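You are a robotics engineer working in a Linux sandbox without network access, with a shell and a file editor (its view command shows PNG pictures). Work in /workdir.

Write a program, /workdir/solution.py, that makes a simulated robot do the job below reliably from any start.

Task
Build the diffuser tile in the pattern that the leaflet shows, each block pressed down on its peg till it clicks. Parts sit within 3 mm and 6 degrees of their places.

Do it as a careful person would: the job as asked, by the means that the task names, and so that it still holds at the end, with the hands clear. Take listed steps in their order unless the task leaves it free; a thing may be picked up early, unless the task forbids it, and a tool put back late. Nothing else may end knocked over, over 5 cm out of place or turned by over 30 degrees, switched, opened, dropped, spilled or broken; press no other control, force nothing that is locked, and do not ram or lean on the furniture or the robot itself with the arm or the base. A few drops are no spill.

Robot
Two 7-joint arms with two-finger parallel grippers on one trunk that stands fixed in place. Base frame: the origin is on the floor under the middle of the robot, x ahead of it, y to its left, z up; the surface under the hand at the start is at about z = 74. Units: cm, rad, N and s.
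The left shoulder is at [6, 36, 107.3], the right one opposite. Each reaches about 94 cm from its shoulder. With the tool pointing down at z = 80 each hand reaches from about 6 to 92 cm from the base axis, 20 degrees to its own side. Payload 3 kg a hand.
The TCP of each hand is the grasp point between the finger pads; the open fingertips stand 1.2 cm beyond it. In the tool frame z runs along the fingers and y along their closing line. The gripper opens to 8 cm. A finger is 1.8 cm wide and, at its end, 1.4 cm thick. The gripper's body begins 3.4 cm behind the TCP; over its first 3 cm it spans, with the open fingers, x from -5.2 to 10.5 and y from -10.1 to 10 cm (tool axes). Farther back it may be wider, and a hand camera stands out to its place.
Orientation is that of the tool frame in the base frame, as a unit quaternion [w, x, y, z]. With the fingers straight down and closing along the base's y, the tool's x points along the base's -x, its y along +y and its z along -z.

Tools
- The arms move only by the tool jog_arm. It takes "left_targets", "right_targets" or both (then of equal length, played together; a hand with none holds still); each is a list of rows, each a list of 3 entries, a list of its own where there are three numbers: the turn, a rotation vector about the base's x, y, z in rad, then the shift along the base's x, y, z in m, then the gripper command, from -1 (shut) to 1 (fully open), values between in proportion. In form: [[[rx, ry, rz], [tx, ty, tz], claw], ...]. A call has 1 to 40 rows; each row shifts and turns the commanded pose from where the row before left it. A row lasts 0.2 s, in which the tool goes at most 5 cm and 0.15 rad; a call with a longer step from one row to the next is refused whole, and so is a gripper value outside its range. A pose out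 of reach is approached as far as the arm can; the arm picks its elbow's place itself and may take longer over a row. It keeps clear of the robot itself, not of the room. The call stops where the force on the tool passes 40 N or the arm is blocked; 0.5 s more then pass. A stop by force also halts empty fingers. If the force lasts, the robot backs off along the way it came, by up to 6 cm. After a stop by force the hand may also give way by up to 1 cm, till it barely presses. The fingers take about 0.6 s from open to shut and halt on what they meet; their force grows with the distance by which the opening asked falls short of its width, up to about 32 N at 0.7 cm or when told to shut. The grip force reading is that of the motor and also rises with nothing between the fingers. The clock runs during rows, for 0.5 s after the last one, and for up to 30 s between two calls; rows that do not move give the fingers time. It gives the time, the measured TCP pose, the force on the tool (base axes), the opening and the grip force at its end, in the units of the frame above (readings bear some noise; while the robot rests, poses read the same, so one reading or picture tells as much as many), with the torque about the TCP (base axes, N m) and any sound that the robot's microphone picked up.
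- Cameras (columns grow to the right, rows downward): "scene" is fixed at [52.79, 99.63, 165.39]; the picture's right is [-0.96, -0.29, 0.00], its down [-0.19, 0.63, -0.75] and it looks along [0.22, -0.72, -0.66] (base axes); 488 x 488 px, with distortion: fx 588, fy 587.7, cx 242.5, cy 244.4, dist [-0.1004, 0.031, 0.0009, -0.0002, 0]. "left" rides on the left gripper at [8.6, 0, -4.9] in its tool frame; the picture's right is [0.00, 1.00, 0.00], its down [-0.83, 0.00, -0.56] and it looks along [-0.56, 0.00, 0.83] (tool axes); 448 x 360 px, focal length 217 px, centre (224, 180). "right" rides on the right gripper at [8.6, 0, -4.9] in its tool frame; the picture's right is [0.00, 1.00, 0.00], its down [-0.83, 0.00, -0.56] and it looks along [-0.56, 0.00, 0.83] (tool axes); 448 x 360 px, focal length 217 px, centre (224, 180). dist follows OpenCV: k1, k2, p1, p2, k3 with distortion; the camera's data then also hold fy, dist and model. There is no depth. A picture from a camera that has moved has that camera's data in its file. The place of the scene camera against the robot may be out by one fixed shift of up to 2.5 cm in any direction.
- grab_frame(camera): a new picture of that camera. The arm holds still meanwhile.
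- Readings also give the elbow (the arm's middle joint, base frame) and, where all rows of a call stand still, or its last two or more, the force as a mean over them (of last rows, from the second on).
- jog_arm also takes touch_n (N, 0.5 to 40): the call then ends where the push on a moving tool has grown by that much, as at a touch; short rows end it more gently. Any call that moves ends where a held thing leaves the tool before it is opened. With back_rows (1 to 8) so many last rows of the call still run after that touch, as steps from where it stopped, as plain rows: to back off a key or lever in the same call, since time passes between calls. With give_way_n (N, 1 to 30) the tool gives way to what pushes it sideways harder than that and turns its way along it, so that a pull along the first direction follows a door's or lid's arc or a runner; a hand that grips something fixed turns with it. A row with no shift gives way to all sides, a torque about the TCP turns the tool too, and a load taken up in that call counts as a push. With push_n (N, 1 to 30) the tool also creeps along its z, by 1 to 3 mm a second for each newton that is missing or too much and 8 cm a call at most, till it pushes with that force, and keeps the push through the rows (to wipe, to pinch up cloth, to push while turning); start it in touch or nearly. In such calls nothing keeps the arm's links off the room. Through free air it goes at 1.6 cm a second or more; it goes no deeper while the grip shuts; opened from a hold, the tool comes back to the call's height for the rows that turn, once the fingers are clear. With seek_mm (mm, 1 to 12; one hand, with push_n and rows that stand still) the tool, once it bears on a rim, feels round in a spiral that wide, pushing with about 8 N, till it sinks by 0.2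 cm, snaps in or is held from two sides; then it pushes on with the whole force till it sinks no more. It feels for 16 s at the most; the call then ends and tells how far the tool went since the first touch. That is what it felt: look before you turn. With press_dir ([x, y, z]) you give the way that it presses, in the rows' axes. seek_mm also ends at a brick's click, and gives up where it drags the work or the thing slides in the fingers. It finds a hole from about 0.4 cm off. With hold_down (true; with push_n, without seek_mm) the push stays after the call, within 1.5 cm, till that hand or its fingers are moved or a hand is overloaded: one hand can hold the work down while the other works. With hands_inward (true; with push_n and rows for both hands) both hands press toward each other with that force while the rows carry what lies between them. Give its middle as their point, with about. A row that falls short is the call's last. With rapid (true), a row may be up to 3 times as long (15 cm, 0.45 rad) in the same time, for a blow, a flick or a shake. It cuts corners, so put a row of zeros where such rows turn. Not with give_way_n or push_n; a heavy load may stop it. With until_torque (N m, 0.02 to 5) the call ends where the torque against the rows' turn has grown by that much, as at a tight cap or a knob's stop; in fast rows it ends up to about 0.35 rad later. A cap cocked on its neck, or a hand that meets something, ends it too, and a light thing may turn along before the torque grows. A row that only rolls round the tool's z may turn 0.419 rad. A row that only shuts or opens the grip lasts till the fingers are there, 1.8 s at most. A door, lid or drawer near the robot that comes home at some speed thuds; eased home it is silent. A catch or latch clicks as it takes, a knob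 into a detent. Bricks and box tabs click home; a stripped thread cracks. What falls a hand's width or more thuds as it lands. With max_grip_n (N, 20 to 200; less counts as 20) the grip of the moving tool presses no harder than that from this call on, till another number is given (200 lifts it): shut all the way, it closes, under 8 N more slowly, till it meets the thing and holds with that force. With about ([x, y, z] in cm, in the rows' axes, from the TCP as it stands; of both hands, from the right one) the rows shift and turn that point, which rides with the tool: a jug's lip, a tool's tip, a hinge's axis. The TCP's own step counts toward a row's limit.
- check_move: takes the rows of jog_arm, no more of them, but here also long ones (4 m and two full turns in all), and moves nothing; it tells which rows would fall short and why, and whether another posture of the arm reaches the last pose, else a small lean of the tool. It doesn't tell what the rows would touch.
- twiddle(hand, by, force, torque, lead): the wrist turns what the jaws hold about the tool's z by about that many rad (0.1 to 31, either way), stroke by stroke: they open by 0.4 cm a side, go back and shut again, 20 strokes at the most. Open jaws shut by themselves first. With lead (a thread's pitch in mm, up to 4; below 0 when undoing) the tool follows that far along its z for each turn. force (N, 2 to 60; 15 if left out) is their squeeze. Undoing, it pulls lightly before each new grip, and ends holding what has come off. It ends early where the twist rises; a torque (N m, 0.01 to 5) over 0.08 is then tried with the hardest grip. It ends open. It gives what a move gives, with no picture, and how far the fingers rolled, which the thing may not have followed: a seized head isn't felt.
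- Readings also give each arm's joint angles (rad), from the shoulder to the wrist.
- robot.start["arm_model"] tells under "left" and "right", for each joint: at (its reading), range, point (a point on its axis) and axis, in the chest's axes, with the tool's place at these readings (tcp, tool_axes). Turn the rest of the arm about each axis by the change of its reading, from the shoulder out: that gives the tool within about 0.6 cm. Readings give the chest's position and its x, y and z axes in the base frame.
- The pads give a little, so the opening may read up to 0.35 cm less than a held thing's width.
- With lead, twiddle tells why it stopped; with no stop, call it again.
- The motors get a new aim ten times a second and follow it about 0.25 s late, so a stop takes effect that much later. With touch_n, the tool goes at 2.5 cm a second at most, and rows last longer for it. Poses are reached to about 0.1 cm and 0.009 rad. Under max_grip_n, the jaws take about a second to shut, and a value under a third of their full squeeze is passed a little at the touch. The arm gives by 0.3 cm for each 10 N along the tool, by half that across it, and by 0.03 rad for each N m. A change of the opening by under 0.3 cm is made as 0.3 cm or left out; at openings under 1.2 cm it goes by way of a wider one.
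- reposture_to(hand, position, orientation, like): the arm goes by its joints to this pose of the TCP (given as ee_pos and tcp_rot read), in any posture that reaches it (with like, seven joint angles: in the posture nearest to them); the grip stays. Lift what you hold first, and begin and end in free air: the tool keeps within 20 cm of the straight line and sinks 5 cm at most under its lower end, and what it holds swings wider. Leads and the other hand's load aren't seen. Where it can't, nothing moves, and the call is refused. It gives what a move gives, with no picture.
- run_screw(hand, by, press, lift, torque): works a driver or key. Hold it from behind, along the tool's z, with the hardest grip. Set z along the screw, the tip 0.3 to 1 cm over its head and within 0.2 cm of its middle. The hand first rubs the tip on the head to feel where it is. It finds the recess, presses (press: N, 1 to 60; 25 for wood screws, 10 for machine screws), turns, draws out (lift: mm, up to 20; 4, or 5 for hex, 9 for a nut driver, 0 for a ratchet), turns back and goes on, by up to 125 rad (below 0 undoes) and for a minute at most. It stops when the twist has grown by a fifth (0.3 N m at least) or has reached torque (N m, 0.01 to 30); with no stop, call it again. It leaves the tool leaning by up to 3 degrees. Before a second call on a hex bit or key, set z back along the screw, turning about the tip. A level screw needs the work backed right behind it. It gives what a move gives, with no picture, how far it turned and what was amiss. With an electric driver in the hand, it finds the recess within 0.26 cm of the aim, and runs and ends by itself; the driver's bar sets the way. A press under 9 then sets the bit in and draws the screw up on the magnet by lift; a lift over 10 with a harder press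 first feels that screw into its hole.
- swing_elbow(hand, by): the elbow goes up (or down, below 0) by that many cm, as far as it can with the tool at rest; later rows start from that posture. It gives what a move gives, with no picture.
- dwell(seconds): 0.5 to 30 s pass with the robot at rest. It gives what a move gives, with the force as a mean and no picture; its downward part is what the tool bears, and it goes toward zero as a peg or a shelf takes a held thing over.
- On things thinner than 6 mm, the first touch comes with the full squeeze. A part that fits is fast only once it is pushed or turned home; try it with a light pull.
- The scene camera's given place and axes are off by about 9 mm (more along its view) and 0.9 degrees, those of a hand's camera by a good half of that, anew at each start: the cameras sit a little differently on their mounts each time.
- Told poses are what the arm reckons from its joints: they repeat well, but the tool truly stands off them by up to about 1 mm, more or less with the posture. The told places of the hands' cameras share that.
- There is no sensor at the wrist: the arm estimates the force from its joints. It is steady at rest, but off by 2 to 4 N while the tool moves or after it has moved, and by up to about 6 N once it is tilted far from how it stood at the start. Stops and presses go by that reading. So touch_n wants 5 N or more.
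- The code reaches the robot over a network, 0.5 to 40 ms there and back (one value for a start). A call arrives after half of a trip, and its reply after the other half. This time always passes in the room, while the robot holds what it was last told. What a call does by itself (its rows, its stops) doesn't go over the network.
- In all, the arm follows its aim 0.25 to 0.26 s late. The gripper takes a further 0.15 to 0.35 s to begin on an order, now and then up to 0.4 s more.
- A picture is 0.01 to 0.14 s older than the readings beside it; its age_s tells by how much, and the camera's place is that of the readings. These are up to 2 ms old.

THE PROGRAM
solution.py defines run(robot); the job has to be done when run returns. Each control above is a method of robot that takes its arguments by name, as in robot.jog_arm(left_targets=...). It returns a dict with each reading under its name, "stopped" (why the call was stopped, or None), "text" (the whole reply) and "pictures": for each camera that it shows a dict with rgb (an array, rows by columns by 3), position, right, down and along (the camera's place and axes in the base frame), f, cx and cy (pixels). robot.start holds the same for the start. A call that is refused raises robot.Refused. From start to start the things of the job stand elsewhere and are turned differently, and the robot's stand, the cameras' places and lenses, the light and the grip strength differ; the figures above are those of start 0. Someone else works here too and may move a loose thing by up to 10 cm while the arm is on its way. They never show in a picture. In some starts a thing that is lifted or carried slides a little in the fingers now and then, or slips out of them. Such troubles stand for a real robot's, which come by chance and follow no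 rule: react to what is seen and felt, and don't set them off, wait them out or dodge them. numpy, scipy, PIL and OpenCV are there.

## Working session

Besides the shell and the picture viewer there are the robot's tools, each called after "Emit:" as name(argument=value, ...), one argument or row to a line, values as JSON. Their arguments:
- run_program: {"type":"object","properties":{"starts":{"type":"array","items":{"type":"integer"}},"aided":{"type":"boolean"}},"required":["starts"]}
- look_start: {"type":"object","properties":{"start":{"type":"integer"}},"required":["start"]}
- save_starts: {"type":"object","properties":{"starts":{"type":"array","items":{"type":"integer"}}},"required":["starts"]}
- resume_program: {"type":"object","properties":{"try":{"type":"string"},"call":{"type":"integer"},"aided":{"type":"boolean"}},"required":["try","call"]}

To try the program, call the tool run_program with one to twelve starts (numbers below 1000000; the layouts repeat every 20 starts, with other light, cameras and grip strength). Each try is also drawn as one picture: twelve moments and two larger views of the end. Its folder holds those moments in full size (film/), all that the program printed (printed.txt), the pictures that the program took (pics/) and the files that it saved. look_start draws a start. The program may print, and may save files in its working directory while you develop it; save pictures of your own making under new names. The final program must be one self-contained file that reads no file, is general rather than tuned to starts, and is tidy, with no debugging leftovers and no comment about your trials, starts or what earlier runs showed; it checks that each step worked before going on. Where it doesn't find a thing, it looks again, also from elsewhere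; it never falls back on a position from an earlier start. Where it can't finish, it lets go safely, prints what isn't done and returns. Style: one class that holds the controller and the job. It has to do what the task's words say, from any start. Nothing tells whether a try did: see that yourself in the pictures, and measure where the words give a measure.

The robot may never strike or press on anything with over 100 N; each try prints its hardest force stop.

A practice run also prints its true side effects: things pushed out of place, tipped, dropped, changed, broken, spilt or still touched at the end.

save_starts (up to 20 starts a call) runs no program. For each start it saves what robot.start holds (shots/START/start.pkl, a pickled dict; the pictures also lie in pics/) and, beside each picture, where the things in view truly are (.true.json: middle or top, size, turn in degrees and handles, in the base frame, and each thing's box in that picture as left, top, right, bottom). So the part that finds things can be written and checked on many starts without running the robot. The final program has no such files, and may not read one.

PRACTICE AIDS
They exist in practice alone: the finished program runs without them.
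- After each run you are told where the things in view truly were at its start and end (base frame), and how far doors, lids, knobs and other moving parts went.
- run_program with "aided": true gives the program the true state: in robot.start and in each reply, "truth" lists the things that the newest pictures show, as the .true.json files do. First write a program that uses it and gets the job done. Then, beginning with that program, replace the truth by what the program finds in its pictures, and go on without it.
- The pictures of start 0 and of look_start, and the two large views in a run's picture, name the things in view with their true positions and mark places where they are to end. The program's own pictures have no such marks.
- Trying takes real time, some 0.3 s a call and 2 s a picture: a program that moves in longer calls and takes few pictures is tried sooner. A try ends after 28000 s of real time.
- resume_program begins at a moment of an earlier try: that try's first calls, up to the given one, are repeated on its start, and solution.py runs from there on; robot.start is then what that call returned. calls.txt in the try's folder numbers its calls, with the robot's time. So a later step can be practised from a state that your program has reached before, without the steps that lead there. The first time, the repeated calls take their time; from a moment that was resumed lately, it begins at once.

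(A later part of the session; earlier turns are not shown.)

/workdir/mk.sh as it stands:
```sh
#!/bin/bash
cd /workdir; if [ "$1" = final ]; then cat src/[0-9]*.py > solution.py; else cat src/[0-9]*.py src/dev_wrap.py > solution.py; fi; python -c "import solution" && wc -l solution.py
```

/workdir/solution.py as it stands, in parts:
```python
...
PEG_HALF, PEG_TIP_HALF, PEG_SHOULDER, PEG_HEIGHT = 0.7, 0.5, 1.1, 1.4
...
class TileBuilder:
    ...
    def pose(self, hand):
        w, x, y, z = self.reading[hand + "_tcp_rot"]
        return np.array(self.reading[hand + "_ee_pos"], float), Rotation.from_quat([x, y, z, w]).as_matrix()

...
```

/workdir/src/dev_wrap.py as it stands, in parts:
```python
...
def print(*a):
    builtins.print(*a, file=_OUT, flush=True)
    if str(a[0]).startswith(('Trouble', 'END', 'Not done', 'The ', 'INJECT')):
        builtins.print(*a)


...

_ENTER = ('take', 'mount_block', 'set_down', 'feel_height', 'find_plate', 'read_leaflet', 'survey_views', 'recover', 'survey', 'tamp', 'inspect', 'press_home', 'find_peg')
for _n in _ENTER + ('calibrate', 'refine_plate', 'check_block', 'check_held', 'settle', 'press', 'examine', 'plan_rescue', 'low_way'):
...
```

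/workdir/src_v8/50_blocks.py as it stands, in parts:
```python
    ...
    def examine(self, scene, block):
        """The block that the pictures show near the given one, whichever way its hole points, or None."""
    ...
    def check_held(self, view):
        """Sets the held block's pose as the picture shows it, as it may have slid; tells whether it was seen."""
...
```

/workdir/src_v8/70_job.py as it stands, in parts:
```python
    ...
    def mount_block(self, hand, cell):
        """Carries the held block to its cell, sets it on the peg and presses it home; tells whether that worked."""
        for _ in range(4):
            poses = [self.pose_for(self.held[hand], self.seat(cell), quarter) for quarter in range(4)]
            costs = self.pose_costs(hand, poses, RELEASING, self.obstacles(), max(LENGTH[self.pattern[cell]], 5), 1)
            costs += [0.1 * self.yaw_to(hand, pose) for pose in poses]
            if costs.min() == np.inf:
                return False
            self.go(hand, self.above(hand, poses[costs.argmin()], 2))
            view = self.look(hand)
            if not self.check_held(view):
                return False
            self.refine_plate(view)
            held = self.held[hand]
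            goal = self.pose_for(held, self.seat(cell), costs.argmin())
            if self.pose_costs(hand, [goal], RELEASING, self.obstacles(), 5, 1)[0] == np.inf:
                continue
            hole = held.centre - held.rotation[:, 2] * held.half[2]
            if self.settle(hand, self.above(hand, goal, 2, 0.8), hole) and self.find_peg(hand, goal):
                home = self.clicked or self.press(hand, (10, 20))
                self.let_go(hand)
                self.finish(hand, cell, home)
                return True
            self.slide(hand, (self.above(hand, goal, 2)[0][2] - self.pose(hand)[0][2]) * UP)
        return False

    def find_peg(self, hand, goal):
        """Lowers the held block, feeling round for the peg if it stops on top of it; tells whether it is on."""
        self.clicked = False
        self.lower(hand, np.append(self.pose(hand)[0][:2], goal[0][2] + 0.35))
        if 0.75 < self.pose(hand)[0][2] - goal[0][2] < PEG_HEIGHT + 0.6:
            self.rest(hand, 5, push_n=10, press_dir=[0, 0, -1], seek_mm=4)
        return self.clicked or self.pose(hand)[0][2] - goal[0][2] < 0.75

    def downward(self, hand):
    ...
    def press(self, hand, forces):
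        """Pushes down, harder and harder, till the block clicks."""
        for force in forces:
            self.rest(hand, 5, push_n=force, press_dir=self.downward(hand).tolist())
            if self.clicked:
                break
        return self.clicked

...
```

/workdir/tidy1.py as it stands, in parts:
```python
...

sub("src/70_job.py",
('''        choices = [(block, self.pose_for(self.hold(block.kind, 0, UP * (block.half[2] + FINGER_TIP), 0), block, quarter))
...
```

Emit:
run_program(
  starts=[61,71,80,81,82,83],
  aided=true,
)

```text
start 61: the program ran to its end; ended at 1282 s after 681 calls; force stops 0; side effects: none; picture: runs/025_start61/film.png
truly, at the start (base frame, cm): tall walnut block middle [82.5, 26.5, 81.1], turned -97.0 degrees; tall walnut block middle [82.5, -4.5, 81.1], turned -90.0 degrees; tall walnut block middle [82.5, 33.8, 81.1], turned -92.0 degrees; long oak block middle [82.5, -11.8, 79.8], turned -95.0 degrees; long oak block middle [73.5, 26.5, 79.8], turned -86.0 degrees; long oak block middle [73.5, -4.5, 79.8], turned -89.0 degrees; long oak block middle [73.5, 33.8, 79.8], turned -85.0 degrees; medium cedar block middle [73.5, -11.8, 78.6], turned -87.0 degrees; medium cedar block middle [73.5, 41.0, 78.6], turned -97.0 degrees; medium cedar block middle [73.5, -19.0, 78.6], turned -89.0 degrees; medium cedar block middle [64.5, 26.5, 78.6], turned -93.0 degrees; short birch block middle [64.5, -4.5, 77.3], turned -98.0 degrees; short birch block middle [64.5, 33.8, 77.3], turned -95.0 degrees; short birch block middle [64.5, -11.8, 77.3], turned -94.0 degrees; short birch block middle [64.5, 41.0, 77.3], turned -91.0 degrees; diffuser board middle [72.0, 11.0, 75.3], turned -90.0 degrees
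truly, at the end (base frame, cm): tall walnut block middle [72.8, 13.2, 82.9], turned 0.0 degrees; tall walnut block middle [77.1, 4.6, 82.9], turned -90.0 degrees; tall walnut block middle [81.4, 17.5, 82.9], turned -90.0 degrees; long oak block middle [68.5, 4.6, 81.7], turned -90.0 degrees; long oak block middle [77.1, 13.2, 81.7], turned -89.0 degrees; long oak block middle [81.4, 8.9, 81.7], turned -91.0 degrees; long oak block middle [68.5, 17.5, 81.7], turned -90.0 degrees; medium cedar block middle [72.8, 8.9, 80.4], turned 0.0 degrees; medium cedar block middle [77.1, 17.5, 80.4], turned 0.0 degrees; medium cedar block middle [68.5, 13.2, 80.4], turned -90.0 degrees; medium cedar block middle [81.4, 4.6, 80.4], turned 180.0 degrees; short birch block middle [68.5, 8.9, 79.2], turned -90.0 degrees; short birch block middle [81.4, 13.2, 79.2], turned -90.0 degrees; short birch block middle [72.8, 4.6, 79.2], turned -180.0 degrees; short birch block middle [72.8, 17.5, 79.2], turned -90.0 degrees
INJECT drop at [64.   35.93 84.48] row 20 of 35
Trouble: a block slipped out of the fingers
INJECT drop at [73.52 26.58 85.74] row 8 of 30
Trouble: a block slipped out of the fingers
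Trouble: one oak block is not where it seemed to be
The tile is built.
END seated 15 calls 681 views 166 real 1219 cpu 155

start 71: the program ran to its end; ended at 966 s after 537 calls; force stops 0; side effects: none; picture: runs/025_start71/film.png
truly, at the start (base frame, cm): tall walnut block middle [82.5, 26.5, 81.1], turned -97.0 degrees; tall walnut block middle [82.5, -4.5, 81.1], turned -90.0 degrees; tall walnut block middle [82.5, 33.8, 81.1], turned -92.0 degrees; long oak block middle [82.5, -11.8, 79.8], turned -95.0 degrees; long oak block middle [73.5, 26.5, 79.8], turned -86.0 degrees; long oak block middle [73.5, -4.5, 79.8], turned -89.0 degrees; long oak block middle [73.5, 33.8, 79.8], turned -85.0 degrees; medium cedar block middle [73.5, -11.8, 78.6], turned -87.0 degrees; medium cedar block middle [73.5, 41.0, 78.6], turned -97.0 degrees; medium cedar block middle [73.5, -19.0, 78.6], turned -89.0 degrees; medium cedar block middle [64.5, 26.5, 78.6], turned -93.0 degrees; short birch block middle [64.5, -4.5, 77.3], turned -98.0 degrees; short birch block middle [64.5, 33.8, 77.3], turned -95.0 degrees; short birch block middle [64.5, -11.8, 77.3], turned -94.0 degrees; short birch block middle [64.5, 41.0, 77.3], turned -91.0 degrees; diffuser board middle [72.0, 11.0, 75.3], turned -90.0 degrees
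truly, at the end (base frame, cm): tall walnut block middle [72.8, 13.2, 82.9], turned -180.0 degrees; tall walnut block middle [77.1, 4.6, 82.9], turned -90.0 degrees; tall walnut block middle [81.4, 17.5, 82.9], turned 0.0 degrees; long oak block middle [68.5, 4.6, 81.7], turned -90.0 degrees; long oak block middle [77.1, 13.2, 81.7], turned -91.0 degrees; long oak block middle [81.4, 8.9, 81.7], turned -90.0 degrees; long oak block middle [68.5, 17.5, 81.7], turned 90.0 degrees; medium cedar block middle [72.8, 8.9, 80.4], turned 0.0 degrees; medium cedar block middle [77.1, 17.5, 80.4], turned 0.0 degrees; medium cedar block middle [68.5, 13.2, 80.4], turned -90.0 degrees; medium cedar block middle [81.4, 4.6, 80.4], turned 180.0 degrees; short birch block middle [68.5, 8.9, 79.2], turned -90.0 degrees; short birch block middle [81.4, 13.2, 79.2], turned -90.0 degrees; short birch block middle [72.8, 4.6, 79.2], turned 180.0 degrees; short birch block middle [72.8, 17.5, 79.2], turned -180.0 degrees
Trouble: a block slipped out of the fingers
INJECT drop at [73.42 33.84 85.69] row 11 of 32
Trouble: a block slipped out of the fingers
INJECT drop at [75.91 27.27 88.82] row 13 of 32
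Trouble: a block slipped out of the fingers
Trouble: a block slipped out of the fingers
The tile is built.
END seated 15 calls 537 views 128 real 910 cpu 98

start 80: the program ran to its end; ended at 1137 s after 634 calls; force stops 0; side effects: none; picture: runs/025_start80/film.png
truly, at the start (base frame, cm): tall walnut block middle [82.5, 26.5, 81.1], turned -97.0 degrees; tall walnut block middle [82.5, -4.5, 81.1], turned -90.0 degrees; tall walnut block middle [82.5, 33.8, 81.1], turned -92.0 degrees; long oak block middle [82.5, -11.8, 79.8], turned -95.0 degrees; long oak block middle [73.5, 26.5, 79.8], turned -86.0 degrees; long oak block middle [73.5, -4.5, 79.8], turned -89.0 degrees; long oak block middle [73.5, 33.8, 79.8], turned -85.0 degrees; medium cedar block middle [73.5, -11.8, 78.6], turned -87.0 degrees; medium cedar block middle [73.5, 41.0, 78.6], turned -97.0 degrees; medium cedar block middle [73.5, -19.0, 78.6], turned -89.0 degrees; medium cedar block middle [64.5, 26.5, 78.6], turned -93.0 degrees; short birch block middle [64.5, -4.5, 77.3], turned -98.0 degrees; short birch block middle [64.5, 33.8, 77.3], turned -95.0 degrees; short birch block middle [64.5, -11.8, 77.3], turned -94.0 degrees; short birch block middle [64.5, 41.0, 77.3], turned -91.0 degrees; blue patch plug middle [80.2, -29.4, 74.7], turned 0.0 degrees
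truly, at the end (base frame, cm): tall walnut block middle [72.8, 13.1, 82.9], turned 0.0 degrees; tall walnut block middle [77.1, 4.5, 82.9], turned -90.0 degrees; tall walnut block middle [81.4, 17.4, 82.9], turned -90.0 degrees; long oak block middle [68.5, 4.5, 81.7], turned -90.0 degrees; long oak block middle [77.1, 13.1, 81.7], turned 0.0 degrees; long oak block middle [81.4, 8.8, 81.7], turned -180.0 degrees; long oak block middle [68.5, 17.4, 81.7], turned -90.0 degrees; medium cedar block middle [81.4, 4.5, 80.4], turned -90.0 degrees; medium cedar block middle [77.1, 17.4, 80.4], turned -90.0 degrees; medium cedar block middle [68.5, 13.1, 80.4], turned -90.0 degrees; medium cedar block middle [72.8, 8.8, 80.4], turned -180.0 degrees; short birch block middle [68.5, 8.8, 79.2], turned -90.0 degrees; short birch block middle [81.4, 13.1, 79.2], turned 90.0 degrees; short birch block middle [72.8, 4.5, 79.2], turned 180.0 degrees; short birch block middle [72.8, 17.4, 79.2], turned 179.0 degrees
Trouble: a block slipped out of the fingers
Trouble: a block slipped out of the fingers
INJECT drop at [65.91 41.29 83.24] row 16 of 40
Trouble: a block slipped out of the fingers
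INJECT drop at [ 65.97 -13.29  83.77] row 6 of 40
Trouble: a block slipped out of the fingers
Trouble: a block slipped out of the fingers
The tile is built.
END seated 15 calls 634 views 161 real 1047 cpu 137

start 81: the program ran to its end; ended at 1505 s after 816 calls; force stops 0; side effects: none; picture: runs/025_start81/film.png
truly, at the start (base frame, cm): tall walnut block middle [82.5, 26.5, 81.1], turned -97.0 degrees; tall walnut block middle [82.5, -4.5, 81.1], turned -90.0 degrees; tall walnut block middle [82.5, 33.8, 81.1], turned -92.0 degrees; long oak block middle [82.5, -11.8, 79.8], turned -95.0 degrees; long oak block middle [73.5, 26.5, 79.8], turned -86.0 degrees; long oak block middle [73.5, -4.5, 79.8], turned -89.0 degrees; long oak block middle [73.5, 33.8, 79.8], turned -85.0 degrees; medium cedar block middle [73.5, -11.8, 78.6], turned -87.0 degrees; medium cedar block middle [73.5, 41.0, 78.6], turned -97.0 degrees; medium cedar block middle [73.5, -19.0, 78.6], turned -89.0 degrees; medium cedar block middle [64.5, 26.5, 78.6], turned -93.0 degrees; short birch block middle [64.5, -4.5, 77.3], turned -98.0 degrees; short birch block middle [64.5, 33.8, 77.3], turned -95.0 degrees; short birch block middle [64.5, -11.8, 77.3], turned -94.0 degrees; short birch block middle [64.5, 41.0, 77.3], turned -91.0 degrees; blue patch plug middle [80.2, -29.4, 74.7], turned 0.0 degrees
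truly, at the end (base frame, cm): tall walnut block middle [81.4, 17.5, 82.9], turned -90.0 degrees; tall walnut block middle [77.1, 4.6, 82.9], turned -90.0 degrees; tall walnut block middle [72.8, 13.2, 82.9], turned 90.0 degrees; long oak block middle [68.5, 4.6, 81.7], turned -90.0 degrees; long oak block middle [77.1, 13.2, 81.7], turned -180.0 degrees; long oak block middle [81.4, 8.9, 81.7], turned -180.0 degrees; long oak block middle [68.5, 17.5, 81.7], turned -179.0 degrees; medium cedar block middle [81.4, 4.6, 80.4], turned -180.0 degrees; medium cedar block middle [77.1, 17.5, 80.4], turned 0.0 degrees; medium cedar block middle [68.5, 13.2, 80.4], turned -90.0 degrees; medium cedar block middle [72.8, 8.9, 80.4], turned 0.0 degrees; short birch block middle [68.5, 8.9, 79.2], turned -90.0 degrees; short birch block middle [81.4, 13.2, 79.2], turned -90.0 degrees; short birch block middle [72.8, 4.6, 79.2], turned -180.0 degrees; short birch block middle [72.8, 17.5, 79.2], turned -90.0 degrees
Trouble: the birch block is no longer where it was
Trouble: a block slipped out of the fingers
INJECT drop at [81.43 13.13 86.24] row 21 of 23
Trouble: a block slipped out of the fingers
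Trouble: a block slipped out of the fingers
Trouble: a block slipped out of the fingers
INJECT drop at [73.46 19.07 98.14] row 19 of 24
Trouble: a block slipped out of the fingers
INJECT drop at [ 62.96 -14.87  84.24] row 34 of 40
Trouble: a block slipped out of the fingers
INJECT drop at [77.02  4.58 97.98] row 16 of 16
Trouble: a block slipped out of the fingers
The tile is built.
END seated 15 calls 816 views 232 real 1342 cpu 220

start 82: the program ran to its end; ended at 1750 s after 916 calls; force stops 1, the hardest at 41 N; side effects: none; picture: runs/025_start82/film.png
truly, at the start (base frame, cm): tall walnut block middle [82.5, 26.5, 81.1], turned -97.0 degrees; tall walnut block middle [82.5, -4.5, 81.1], turned -90.0 degrees; tall walnut block middle [82.5, 33.8, 81.1], turned -92.0 degrees; long oak block middle [82.5, -11.8, 79.8], turned -95.0 degrees; long oak block middle [73.5, 26.5, 79.8], turned -86.0 degrees; long oak block middle [73.5, -4.5, 79.8], turned -89.0 degrees; long oak block middle [73.5, 33.8, 79.8], turned -85.0 degrees; medium cedar block middle [73.5, -11.8, 78.6], turned -87.0 degrees; medium cedar block middle [73.5, 41.0, 78.6], turned -97.0 degrees; medium cedar block middle [73.5, -19.0, 78.6], turned -89.0 degrees; medium cedar block middle [64.5, 26.5, 78.6], turned -93.0 degrees; short birch block middle [64.5, -4.5, 77.3], turned -98.0 degrees; short birch block middle [64.5, 33.8, 77.3], turned -95.0 degrees; short birch block middle [64.5, -11.8, 77.3], turned -94.0 degrees; short birch block middle [64.5, 41.0, 77.3], turned -91.0 degrees; blue patch plug middle [80.2, -29.4, 74.7], turned 0.0 degrees
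truly, at the end (base frame, cm): tall walnut block middle [72.8, 13.1, 82.9], turned 0.0 degrees; tall walnut block middle [77.1, 4.5, 82.9], turned -90.0 degrees; tall walnut block middle [81.4, 17.4, 82.9], turned -90.0 degrees; long oak block middle [68.5, 4.5, 81.7], turned -89.0 degrees; long oak block middle [68.5, 17.4, 81.7], turned -179.0 degrees; long oak block middle [81.4, 8.8, 81.7], turned -90.0 degrees; long oak block middle [77.1, 13.1, 81.7], turned -179.0 degrees; medium cedar block middle [72.8, 8.8, 80.4], turned 0.0 degrees; medium cedar block middle [81.4, 4.5, 80.4], turned 1.0 degrees; medium cedar block middle [68.5, 13.1, 80.4], turned -90.0 degrees; medium cedar block middle [77.1, 17.4, 80.4], turned -89.0 degrees; short birch block middle [68.5, 8.8, 79.2], turned -180.0 degrees; short birch block middle [81.4, 13.1, 79.2], turned 0.0 degrees; short birch block middle [72.8, 4.5, 79.2], turned -180.0 degrees; short birch block middle [72.8, 17.4, 79.2], turned 90.0 degrees
Trouble: a block slipped out of the fingers
Trouble: the birch block did not click home
INJECT drop at [59.63 14.14 84.11] row 4 of 9
Trouble: a block slipped out of the fingers
Trouble: a block slipped out of the fingers
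Trouble: one birch block nearby is no longer where it was
Trouble: a block slipped out of the fingers
Trouble: a block slipped out of the fingers
The tile is built.
END seated 15 calls 916 views 250 real 1578 cpu 260

start 83: the program ran to its end; ended at 1158 s after 656 calls; force stops 0; side effects: none; picture: runs/025_start83/film.png
truly, at the start (base frame, cm): tall walnut block middle [82.5, 26.5, 81.1], turned -97.0 degrees; tall walnut block middle [82.5, -4.5, 81.1], turned -90.0 degrees; tall walnut block middle [82.5, 33.8, 81.1], turned -92.0 degrees; long oak block middle [82.5, -11.8, 79.8], turned -95.0 degrees; long oak block middle [73.5, 26.5, 79.8], turned -86.0 degrees; long oak block middle [73.5, -4.5, 79.8], turned -89.0 degrees; long oak block middle [73.5, 33.8, 79.8], turned -85.0 degrees; medium cedar block middle [73.5, -11.8, 78.6], turned -87.0 degrees; medium cedar block middle [73.5, 41.0, 78.6], turned -97.0 degrees; medium cedar block middle [73.5, -19.0, 78.6], turned -89.0 degrees; medium cedar block middle [64.5, 26.5, 78.6], turned -93.0 degrees; short birch block middle [64.5, -4.5, 77.3], turned -98.0 degrees; short birch block middle [64.5, 33.8, 77.3], turned -95.0 degrees; short birch block middle [64.5, -11.8, 77.3], turned -94.0 degrees; short birch block middle [64.5, 41.0, 77.3], turned -91.0 degrees; diffuser back plate middle [75.0, 11.0, 77.2], turned -90.0 degrees
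truly, at the end (base frame, cm): tall walnut block middle [72.8, 13.1, 82.9], turned -1.0 degrees; tall walnut block middle [77.1, 4.5, 82.9], turned -90.0 degrees; tall walnut block middle [81.4, 17.4, 82.9], turned 180.0 degrees; long oak block middle [68.5, 4.5, 81.7], turned -90.0 degrees; long oak block middle [77.1, 13.1, 81.7], turned -91.0 degrees; long oak block middle [81.4, 8.8, 81.7], turned -91.0 degrees; long oak block middle [68.5, 17.4, 81.7], turned 180.0 degrees; medium cedar block middle [81.4, 4.5, 80.4], turned -90.0 degrees; medium cedar block middle [77.1, 17.4, 80.4], turned 0.0 degrees; medium cedar block middle [68.5, 13.1, 80.4], turned -91.0 degrees; medium cedar block middle [72.8, 8.8, 80.4], turned 179.0 degrees; short birch block middle [68.5, 8.8, 79.2], turned -90.0 degrees; short birch block middle [81.4, 13.1, 79.2], turned -90.0 degrees; short birch block middle [72.8, 4.5, 79.2], turned -180.0 degrees; short birch block middle [72.8, 17.4, 79.2], turned -180.0 degrees; reel deck rewind button middle [54.0, 77.5, 89.4], slid to -0.0 (shut 0.0, open 0.2)
truly, parts that move: reel deck rewind button slides from 0 (shut) to 2 (open) mm: -0 at the start, -0 to -0 on the way, -0 at the end
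INJECT drop at [67.77  4.99 91.35] row 32 of 38
Trouble: a block slipped out of the fingers
INJECT drop at [82.44 24.99 93.46] row 10 of 19
Trouble: a block slipped out of the fingers
INJECT drop at [82.31 24.79 89.67] row 15 of 23
Trouble: a block slipped out of the fingers
INJECT drop at [82.17 24.57 98.19] row 18 of 25
Trouble: a block slipped out of the fingers
The tile is built.
END seated 15 calls 656 views 160 real 1067 cpu 129
```

```bash
cd /workdir && ./mk.sh final && ls runs/025_start82 | tr '\n' ' '; f=runs/025_start82/trace.txt; n=$(grep -n "did not click" $f | head -1 | cut -d: -f1); sed -n "$((n-52)),$((n+1))p" $f | cut -c1-210
```

```text
1797 solution.py
calls.txt film film.png log.pkl pics printed.txt solution.py trace.txt       #118 look right view 42
      #119 t208 r 9r  [65.23 -4.83 84.8 ] F [-0.3 -0.9  2.5] w 7.98 0.1  
      #120 look right view 43
      #121 t211 r 11r  [64.34 -4.46 84.89] F [-0.5  0.2  0.6] w 7.98 0.1  
      #122 look right view 44
   examine <views=[6 items] solids=[15 items] depths=[6 items]> <birch [64.56 -4.45 77.34] yaw-7.4 z[-0.02  0.02  1.  ] support=0.73 score=0.31> -> <birch [64.51 -4.36 77.36] yaw-7.4 z[-0. -0.  1.]> (4.7s)
      <birch [64.51 -4.36 77.36] yaw-7.4 z[-0. -0.  1.]>
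>> take <block=<birch [64.51 -4.36 77.36] yaw-7.4 z[-0. -0.  1.]> hand=right held=<birch [0.13 0.   1.44] yaw0.0 z[-0.09  0.   -1.  ]> quarter=0 cell=(0, 1) opening=5.60>
      #123 t223 r 28r  [64.5  -4.3  83.28] F [-1.1 -1.6  1.9] w 7.98 0.0  
      #124 t224 r 1r  [64.5  -4.3  83.28] F [-1.  -1.3  2.4] w 5.57 0.2  
      #125 look right view 45
   check_block <view 45> <birch [64.59 -4.38 77.36] yaw-7.4 z[ 0. -0.  1.]> -> None (0.3s)
      #126 t226 r 2r  [64.56 -4.47 83.3 ] F [-0.4  1.5  0. ] w 5.57 0.0  
      #127 t227 r 1r  [64.61 -4.33 83.27] F [-1.4 -0.1  0.2] w 5.57 0.1  
   settle right ([64.59 -4.38 83.28] yaw-7 ax[ 0.09 -0.01 -1.  ]) -> True (0.0s)
      #128 t229 r 9r {'touch_n': 8} [64.62 -4.43 78.77] F [-0.2  0.5  1.6] w 5.57 0.0  
      #129 t231 r 1r  [64.62 -4.43 78.76] F [-0.2  0.6  1.3] w 3.93 33.3  
        truth: short birch block [64.5, -4.5, 79.8] yaw -98.0 tilt 0
      #130 t232 r 2r  [64.63 -4.47 81.24] F [ 0.6  0.  -0.3] w 3.93 33.2  
>> mount_block right (0, 1)
   low_way right ([68.57  8.94 84.07] yaw0 ax[ 0.09  0.   -1.  ]) -> [([64.63 -4.47 81.24] yaw-7 ax[ 0.09 -0.02 -1.  ]), ([64.63 -4.47 81.24] yaw0 ax[ 0.09  0.   -1.  ]), ([64.63 -4.47 84.07] yaw0 ax[ 0.09  0. 
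        truth: short birch block [68.4, 9.0, 82.7] yaw -89.0 tilt 0
      #132 t235 r 13r  [68.54  8.99 84.09] F [-0.1 -0.7 -1.9] w 3.93 33.1  
      #133 look right view 46
   check_held <view 46> -> True (0.2s)
   refine_plate <view 46> -> 0.94 (0.0s)
     plate <plate [75.   11.13 77.42] yaw0.2 z[0. 0. 1.]> 
        truth: short birch block [67.8, 8.9, 82.6] yaw -90.0 tilt 7
      #134 t236 r 2r  [67.76  8.94 84.04] F [-1.  -1.  -0.3] w 3.93 33.0  
   settle right ([67.78  8.96 84.11] yaw0 ax[ 0.21  0.   -0.98]) -> True (0.0s)
>> find_peg right ([67.78  8.96 81.11] yaw0 ax[ 0.21  0.   -0.98])
        truth: short birch block [67.9, 8.9, 80.5] yaw -90.0 tilt 7
      #135 t238 r 6r {'touch_n': 8} [67.81  8.95 81.85] F [-0.4 -0.9  2.5] w 3.93 32.6 STOP stopped in row 6 (right hand): the force on the tool changed by as much as was asked; the  
   find_peg -> True (0.0s)
      #136 t240 r 5r {'push_n': 10, 'press_dir': [-0.11211068155061164, -0.08157462765035602, -0.9903417466743302]} [67.8   8.96 81.82] F [-1.2 -2.6  9.2] w 3.93 33.4  
      #137 t241 r 5r {'push_n': 20, 'press_dir': [-0.11209970042555994, -0.08158971723530237, -0.9903417466743302]} [67.79  8.97 81.78] F [-2.6 -3.4 19.4] w 3.93 33.2  
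   press right (10, 20) -> False (0.0s)
        truth: short birch block [67.4, 8.8, 79.9] yaw -86.0 tilt 31
      #138 t243 r 1r  [67.83  9.03 81.78] F [ 1.  -1.2 -0.1] w 4.83 0.0  
      #139 t244 r 3r  [67.62  8.82 84.57] F [ 1.3 -2.2  1.1] w 4.83 0.0  
>> tamp right (0, 1)
      #140 t245 r 1r  [67.61  8.82 84.58] F [ 1.1 -2.1  1.4] w 0.0 23.8  
      #141 t246 r 1r  [69.24  8.94 84.55] F [-1.4 -0.4  1.4] w 0.0 24.2  
      #142 t248 r 4r {'touch_n': 8} [69.25  8.95 83.03] F [ 0.1 -0.3  0. ] w 0.0 23.6 STOP stopped in row 4 (right hand): the force on the tool changed by as much as was asked; the  
        truth: short birch block [59.4, 8.9, 77.5] yaw -89.0 tilt 179
      #143 t249 r 5r {'push_n': 15, 'press_dir': [-0.11298879787487318, -0.08035394420206102, -0.9903417466743302]} [69.02  8.85 81.57] F [-1.5 -0.5  0.1] w 0.0 23.9  
        truth: short birch block [59.3, 8.9, 77.3] yaw -89.0 tilt 180
      #144 t251 r 5r {'push_n': 30, 'press_dir': [-0.1129470066860666, -0.08041267608216074, -0.9903417466743302]} [68.88  8.75 80.15] F [-4.5 -3.8 25.4] w 0.0 23.7  
   press right (15, 30) -> False (0.0s)
      #145 t255 r 21r  [68.83  8.77 80.2 ] F [1.8 0.6 3.6] w 0.0 1.2 STOP stopped in row 18 (right hand): the force on the tool passed its limit at 41 N (the readin 
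      #146 t256 r 3r  [68.95  8.76 85.07] F [ 0.6 -1.8  0.8] w 0.0 0.1  
      #147 t257 r 1r  [68.97  8.76 85.1 ] F [ 0.4 -1.7  0.6] w 4.92 0.0  
!! TROUBLE the birch block did not click home
Trouble: the birch block did not click home
```

```bash
cd /workdir && for d in runs/025_start*; do echo $d held_fail $(grep -c "check_held.*-> False" $d/trace.txt) of $(grep -c "check_held" $d/trace.txt) seeks $(grep -c seek_mm $d/trace.txt) tamps $(grep -c ">> tamp" $d/trace.txt) setdowns $(grep -c ">> set_down" $d/trace.txt) inspects $(grep -c ">> inspect" $d/trace.txt) examNone $(grep -c "examine.*-> None" $d/trace.txt); done; grep -h "refine_plate" runs/025_start*/trace.txt | sed 's/.*-> //' | awk '{print $1}' | sort -n | awk '{a[NR]=$1} END{print "refine_plate support",a[1],a[int(NR/10)],a[int(NR/2)],a[NR]}'
```

```text
runs/025_start61 held_fail 0 of 22 seeks 2 tamps 0 setdowns 6 inspects 8 examNone 1
runs/025_start71 held_fail 0 of 16 seeks 2 tamps 0 setdowns 1 inspects 3 examNone 0
runs/025_start80 held_fail 0 of 16 seeks 0 tamps 3 setdowns 1 inspects 5 examNone 0
runs/025_start81 held_fail 0 of 15 seeks 0 tamps 2 setdowns 4 inspects 9 examNone 0
runs/025_start82 held_fail 0 of 22 seeks 1 tamps 1 setdowns 6 inspects 12 examNone 0
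runs/025_start83 held_fail 0 of 18 seeks 0 tamps 3 setdowns 3 inspects 6 examNone 0
refine_plate support 0.56 0.71 0.82 0.96
```

```bash
cd /workdir && cat > pegstat.py <<'EOF'
import glob,re,numpy as np
rows=[];err=[]
num=r'\[\s*([-\d.]+)\s+([-\d.]+)\s+([-\d.]+)\s*\]'
for f in sorted(glob.glob('runs/01[1-7]_start*/trace.txt')+glob.glob('runs/02*_start*/trace.txt')):
    L=open(f).read().splitlines()
    for i,l in enumerate(L):
        if l.startswith('>> find_peg'):
            gz=float(re.search(num,l).group(3));hs=[];seek=False;res=None;press=None;tamp='';hp=None;tilt=None
            for m in L[max(i-6,0):i]:
                if 'truth' in m: tilt=int(re.search(r'tilt (\d+)',m).group(1)) if re.search(r'tilt (\d+)',m) else None
            for m in L[i+1:i+60]:
                if m.startswith('>> take') or m.startswith('>> find_peg') or m.startswith('>> recover'):break
                if re.match(r'\s+#\d+ t',m) and press is None:
                    z=float(re.search(r'\}?\s'+num+r' F',m).group(3))-gz
                    if res is None: hs.append(z);seek|='seek' in m
                    else: hp=z
                if 'find_peg ->' in m:res='True' in m
                if re.match(r'\s+press \w+ \(10',m):press='True' in m
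                if m.startswith('>> tamp'):tamp+='T'
                if 'did not click' in m:tamp+='X'
            if hs: rows.append((f[5:16],hs[0],hs[-1],seek,res,press,hp,tamp,tilt))
print(len(rows))
ok=[r for r in rows if r[4] and r[5] is not False]
print('clicked: height at end of find_peg',np.percentile([r[2] for r in ok],[0,50,90,99,100]).round(2))
print('first stop >0.45:',[(r[0][-2:],round(r[1],2),round(r[2],2),r[5]) for r in rows if .45<r[1]<1.0])
print('no click in hand: height after press',sorted((round(r[6],2),r[7]) for r in rows if r[5] is False)[-14:],sum(r[5] is False for r in rows))
print('not found',[(r[0],round(r[1],2),round(r[2],2)) for r in rows if r[4] is False])
print('true tilt before lowering',np.bincount([min(r[8],10) for r in rows if r[8] is not None]))
EOF
python pegstat.py
```

```text
585
clicked: height at end of find_peg [-0.14  0.34  0.42  0.48  0.65]
first stop >0.45: [('22', 0.94, -0.09, None), ('24', 0.45, 0.45, None), ('30', 0.47, 0.47, None), ('34', 0.47, 0.47, None), ('35', 0.47, 0.47, None), ('38', 0.99, -0.12, None), ('41', 0.47, 0.47, None), ('42', 0.51, 0.51, None), ('44', 0.45, 0.45, True), ('44', 0.45, 0.45, True), ('47', 0.47, 0.47, True), ('48', 0.48, 0.48, True), ('49', 0.97, -0.03, True), ('50', 0.48, 0.48, True), ('51', 0.98, -0.01, True), ('52', 0.47, 0.47, True), ('55', 0.45, 0.45, True), ('56', 0.45, 0.45, True), ('58', 0.49, 0.49, False), ('59', 0.5, 0.5, True), ('61', 0.46, 0.46, True), ('61', 0.48, 0.48, True), ('71', 0.99, 0.07, True), ('71', 0.65, 0.65, True), ('80', 0.46, 0.46, True), ('80', 0.47, 0.47, True), ('81', 0.46, 0.46, True), ('82', 0.74, 0.74, False), ('82', 0.45, 0.45, True), ('82', 0.47, 0.47, True)]
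no click in hand: height after press [(0.04, 'T'), (0.04, 'T'), (0.04, 'T'), (0.06, 'T'), (0.06, 'T'), (0.07, 'T'), (0.07, 'T'), (0.08, 'T'), (0.1, 'T'), (0.11, 'T'), (0.13, 'T'), (0.13, 'T'), (0.14, 'T'), (0.67, 'TXX')] 36
not found [('012_start35', 6.66, 6.66), ('016_start50', 3.47, 3.47), ('025_start61', 3.32, 3.32)]
true tilt before lowering [319 166   4   1   1   0   1   1   0   0   1]
```

```bash
cd /workdir && python - <<'EOF'
p='src/70_job.py'
s=open(p).read()
for a,b in [('''and self.find_peg(hand, goal):
                home = self.clicked or self.press(hand, (10, 20))
''','''and self.push_on(hand, goal):
                home = self.clicked
'''),
('''    def find_peg(self, hand, goal):
        """Lowers the held block, feeling round for the peg if it stops on top of it; tells whether it is on."""
        self.clicked = False
''','''    def push_on(self, hand, goal):
        """Lowers the held block and presses it, feeling round first if it stops on the peg; tells whether it is on."""
        def height():
            return self.pose(hand)[0][2] - goal[0][2]

        self.clicked = False
'''),
('''        if 0.75 < self.pose(hand)[0][2] - goal[0][2] < PEG_HEIGHT + 0.6:
''','''        if 0.75 < height() < PEG_HEIGHT + 0.6:
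'''),
('''        return self.clicked or self.pose(hand)[0][2] - goal[0][2] < 0.75
''','''        if not self.clicked and height() <= 0.75:
            self.press(hand, (10, 20))
        return self.clicked or height() < 0.4
''')]:
    assert s.count(a)==1,a
    s=s.replace(a,b)
open(p,'w').write(s)
EOF
sed -i "s/'find_peg'/'push_on'/" src/dev_wrap.py; ./mk.sh final && awk 'length > 119' solution.py; grep -n -A52 "def mount_block" solution.py | sed -n 14,46p; grep -n -i "truth\|pickle\|open(\|debug\|INJECT\|_degraded" solution.py; rm -rf src_v9; cp -r src src_v9; md5sum solution.py
```

```text
1802 solution.py
1620-            held = self.held[hand]
1621-            goal = self.pose_for(held, self.seat(cell), costs.argmin())
1622-            if self.pose_costs(hand, [goal], RELEASING, self.obstacles(), 5, 1)[0] == np.inf:
1623-                continue
1624-            hole = held.centre - held.rotation[:, 2] * held.half[2]
1625-            if self.settle(hand, self.above(hand, goal, 2, 0.8), hole) and self.push_on(hand, goal):
1626-                home = self.clicked
1627-                self.let_go(hand)
1628-                self.finish(hand, cell, home)
1629-                return True
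1630-            self.slide(hand, (self.above(hand, goal, 2)[0][2] - self.pose(hand)[0][2]) * UP)
1631-        return False
1632-
1633-    def push_on(self, hand, goal):
1634-        """Lowers the held block and presses it, feeling round first if it stops on the peg; tells whether it is on."""
1635-        def height():
1636-            return self.pose(hand)[0][2] - goal[0][2]
1637-
1638-        self.clicked = False
1639-        self.lower(hand, np.append(self.pose(hand)[0][:2], goal[0][2] + 0.35))
1640-        if 0.75 < height() < PEG_HEIGHT + 0.6:
1641-            self.rest(hand, 5, push_n=10, press_dir=[0, 0, -1], seek_mm=4)
1642-        if not self.clicked and height() <= 0.75:
1643-            self.press(hand, (10, 20))
1644-        return self.clicked or height() < 0.4
1645-
1646-    def downward(self, hand):
1647-        """The way to press for a straight push: a little inward, as the arm gives outward under load."""
1648-        way = 0.14 * self.inward(hand, self.pose(hand)[0]) - UP
1649-        return way / np.linalg.norm(way)
1650-
1651-    def press(self, hand, forces):
1652-        """Pushes down, harder and harder, till the block clicks."""
d46fd9cdf52ab6d61c5a3b6cca82ca91  solution.py
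```

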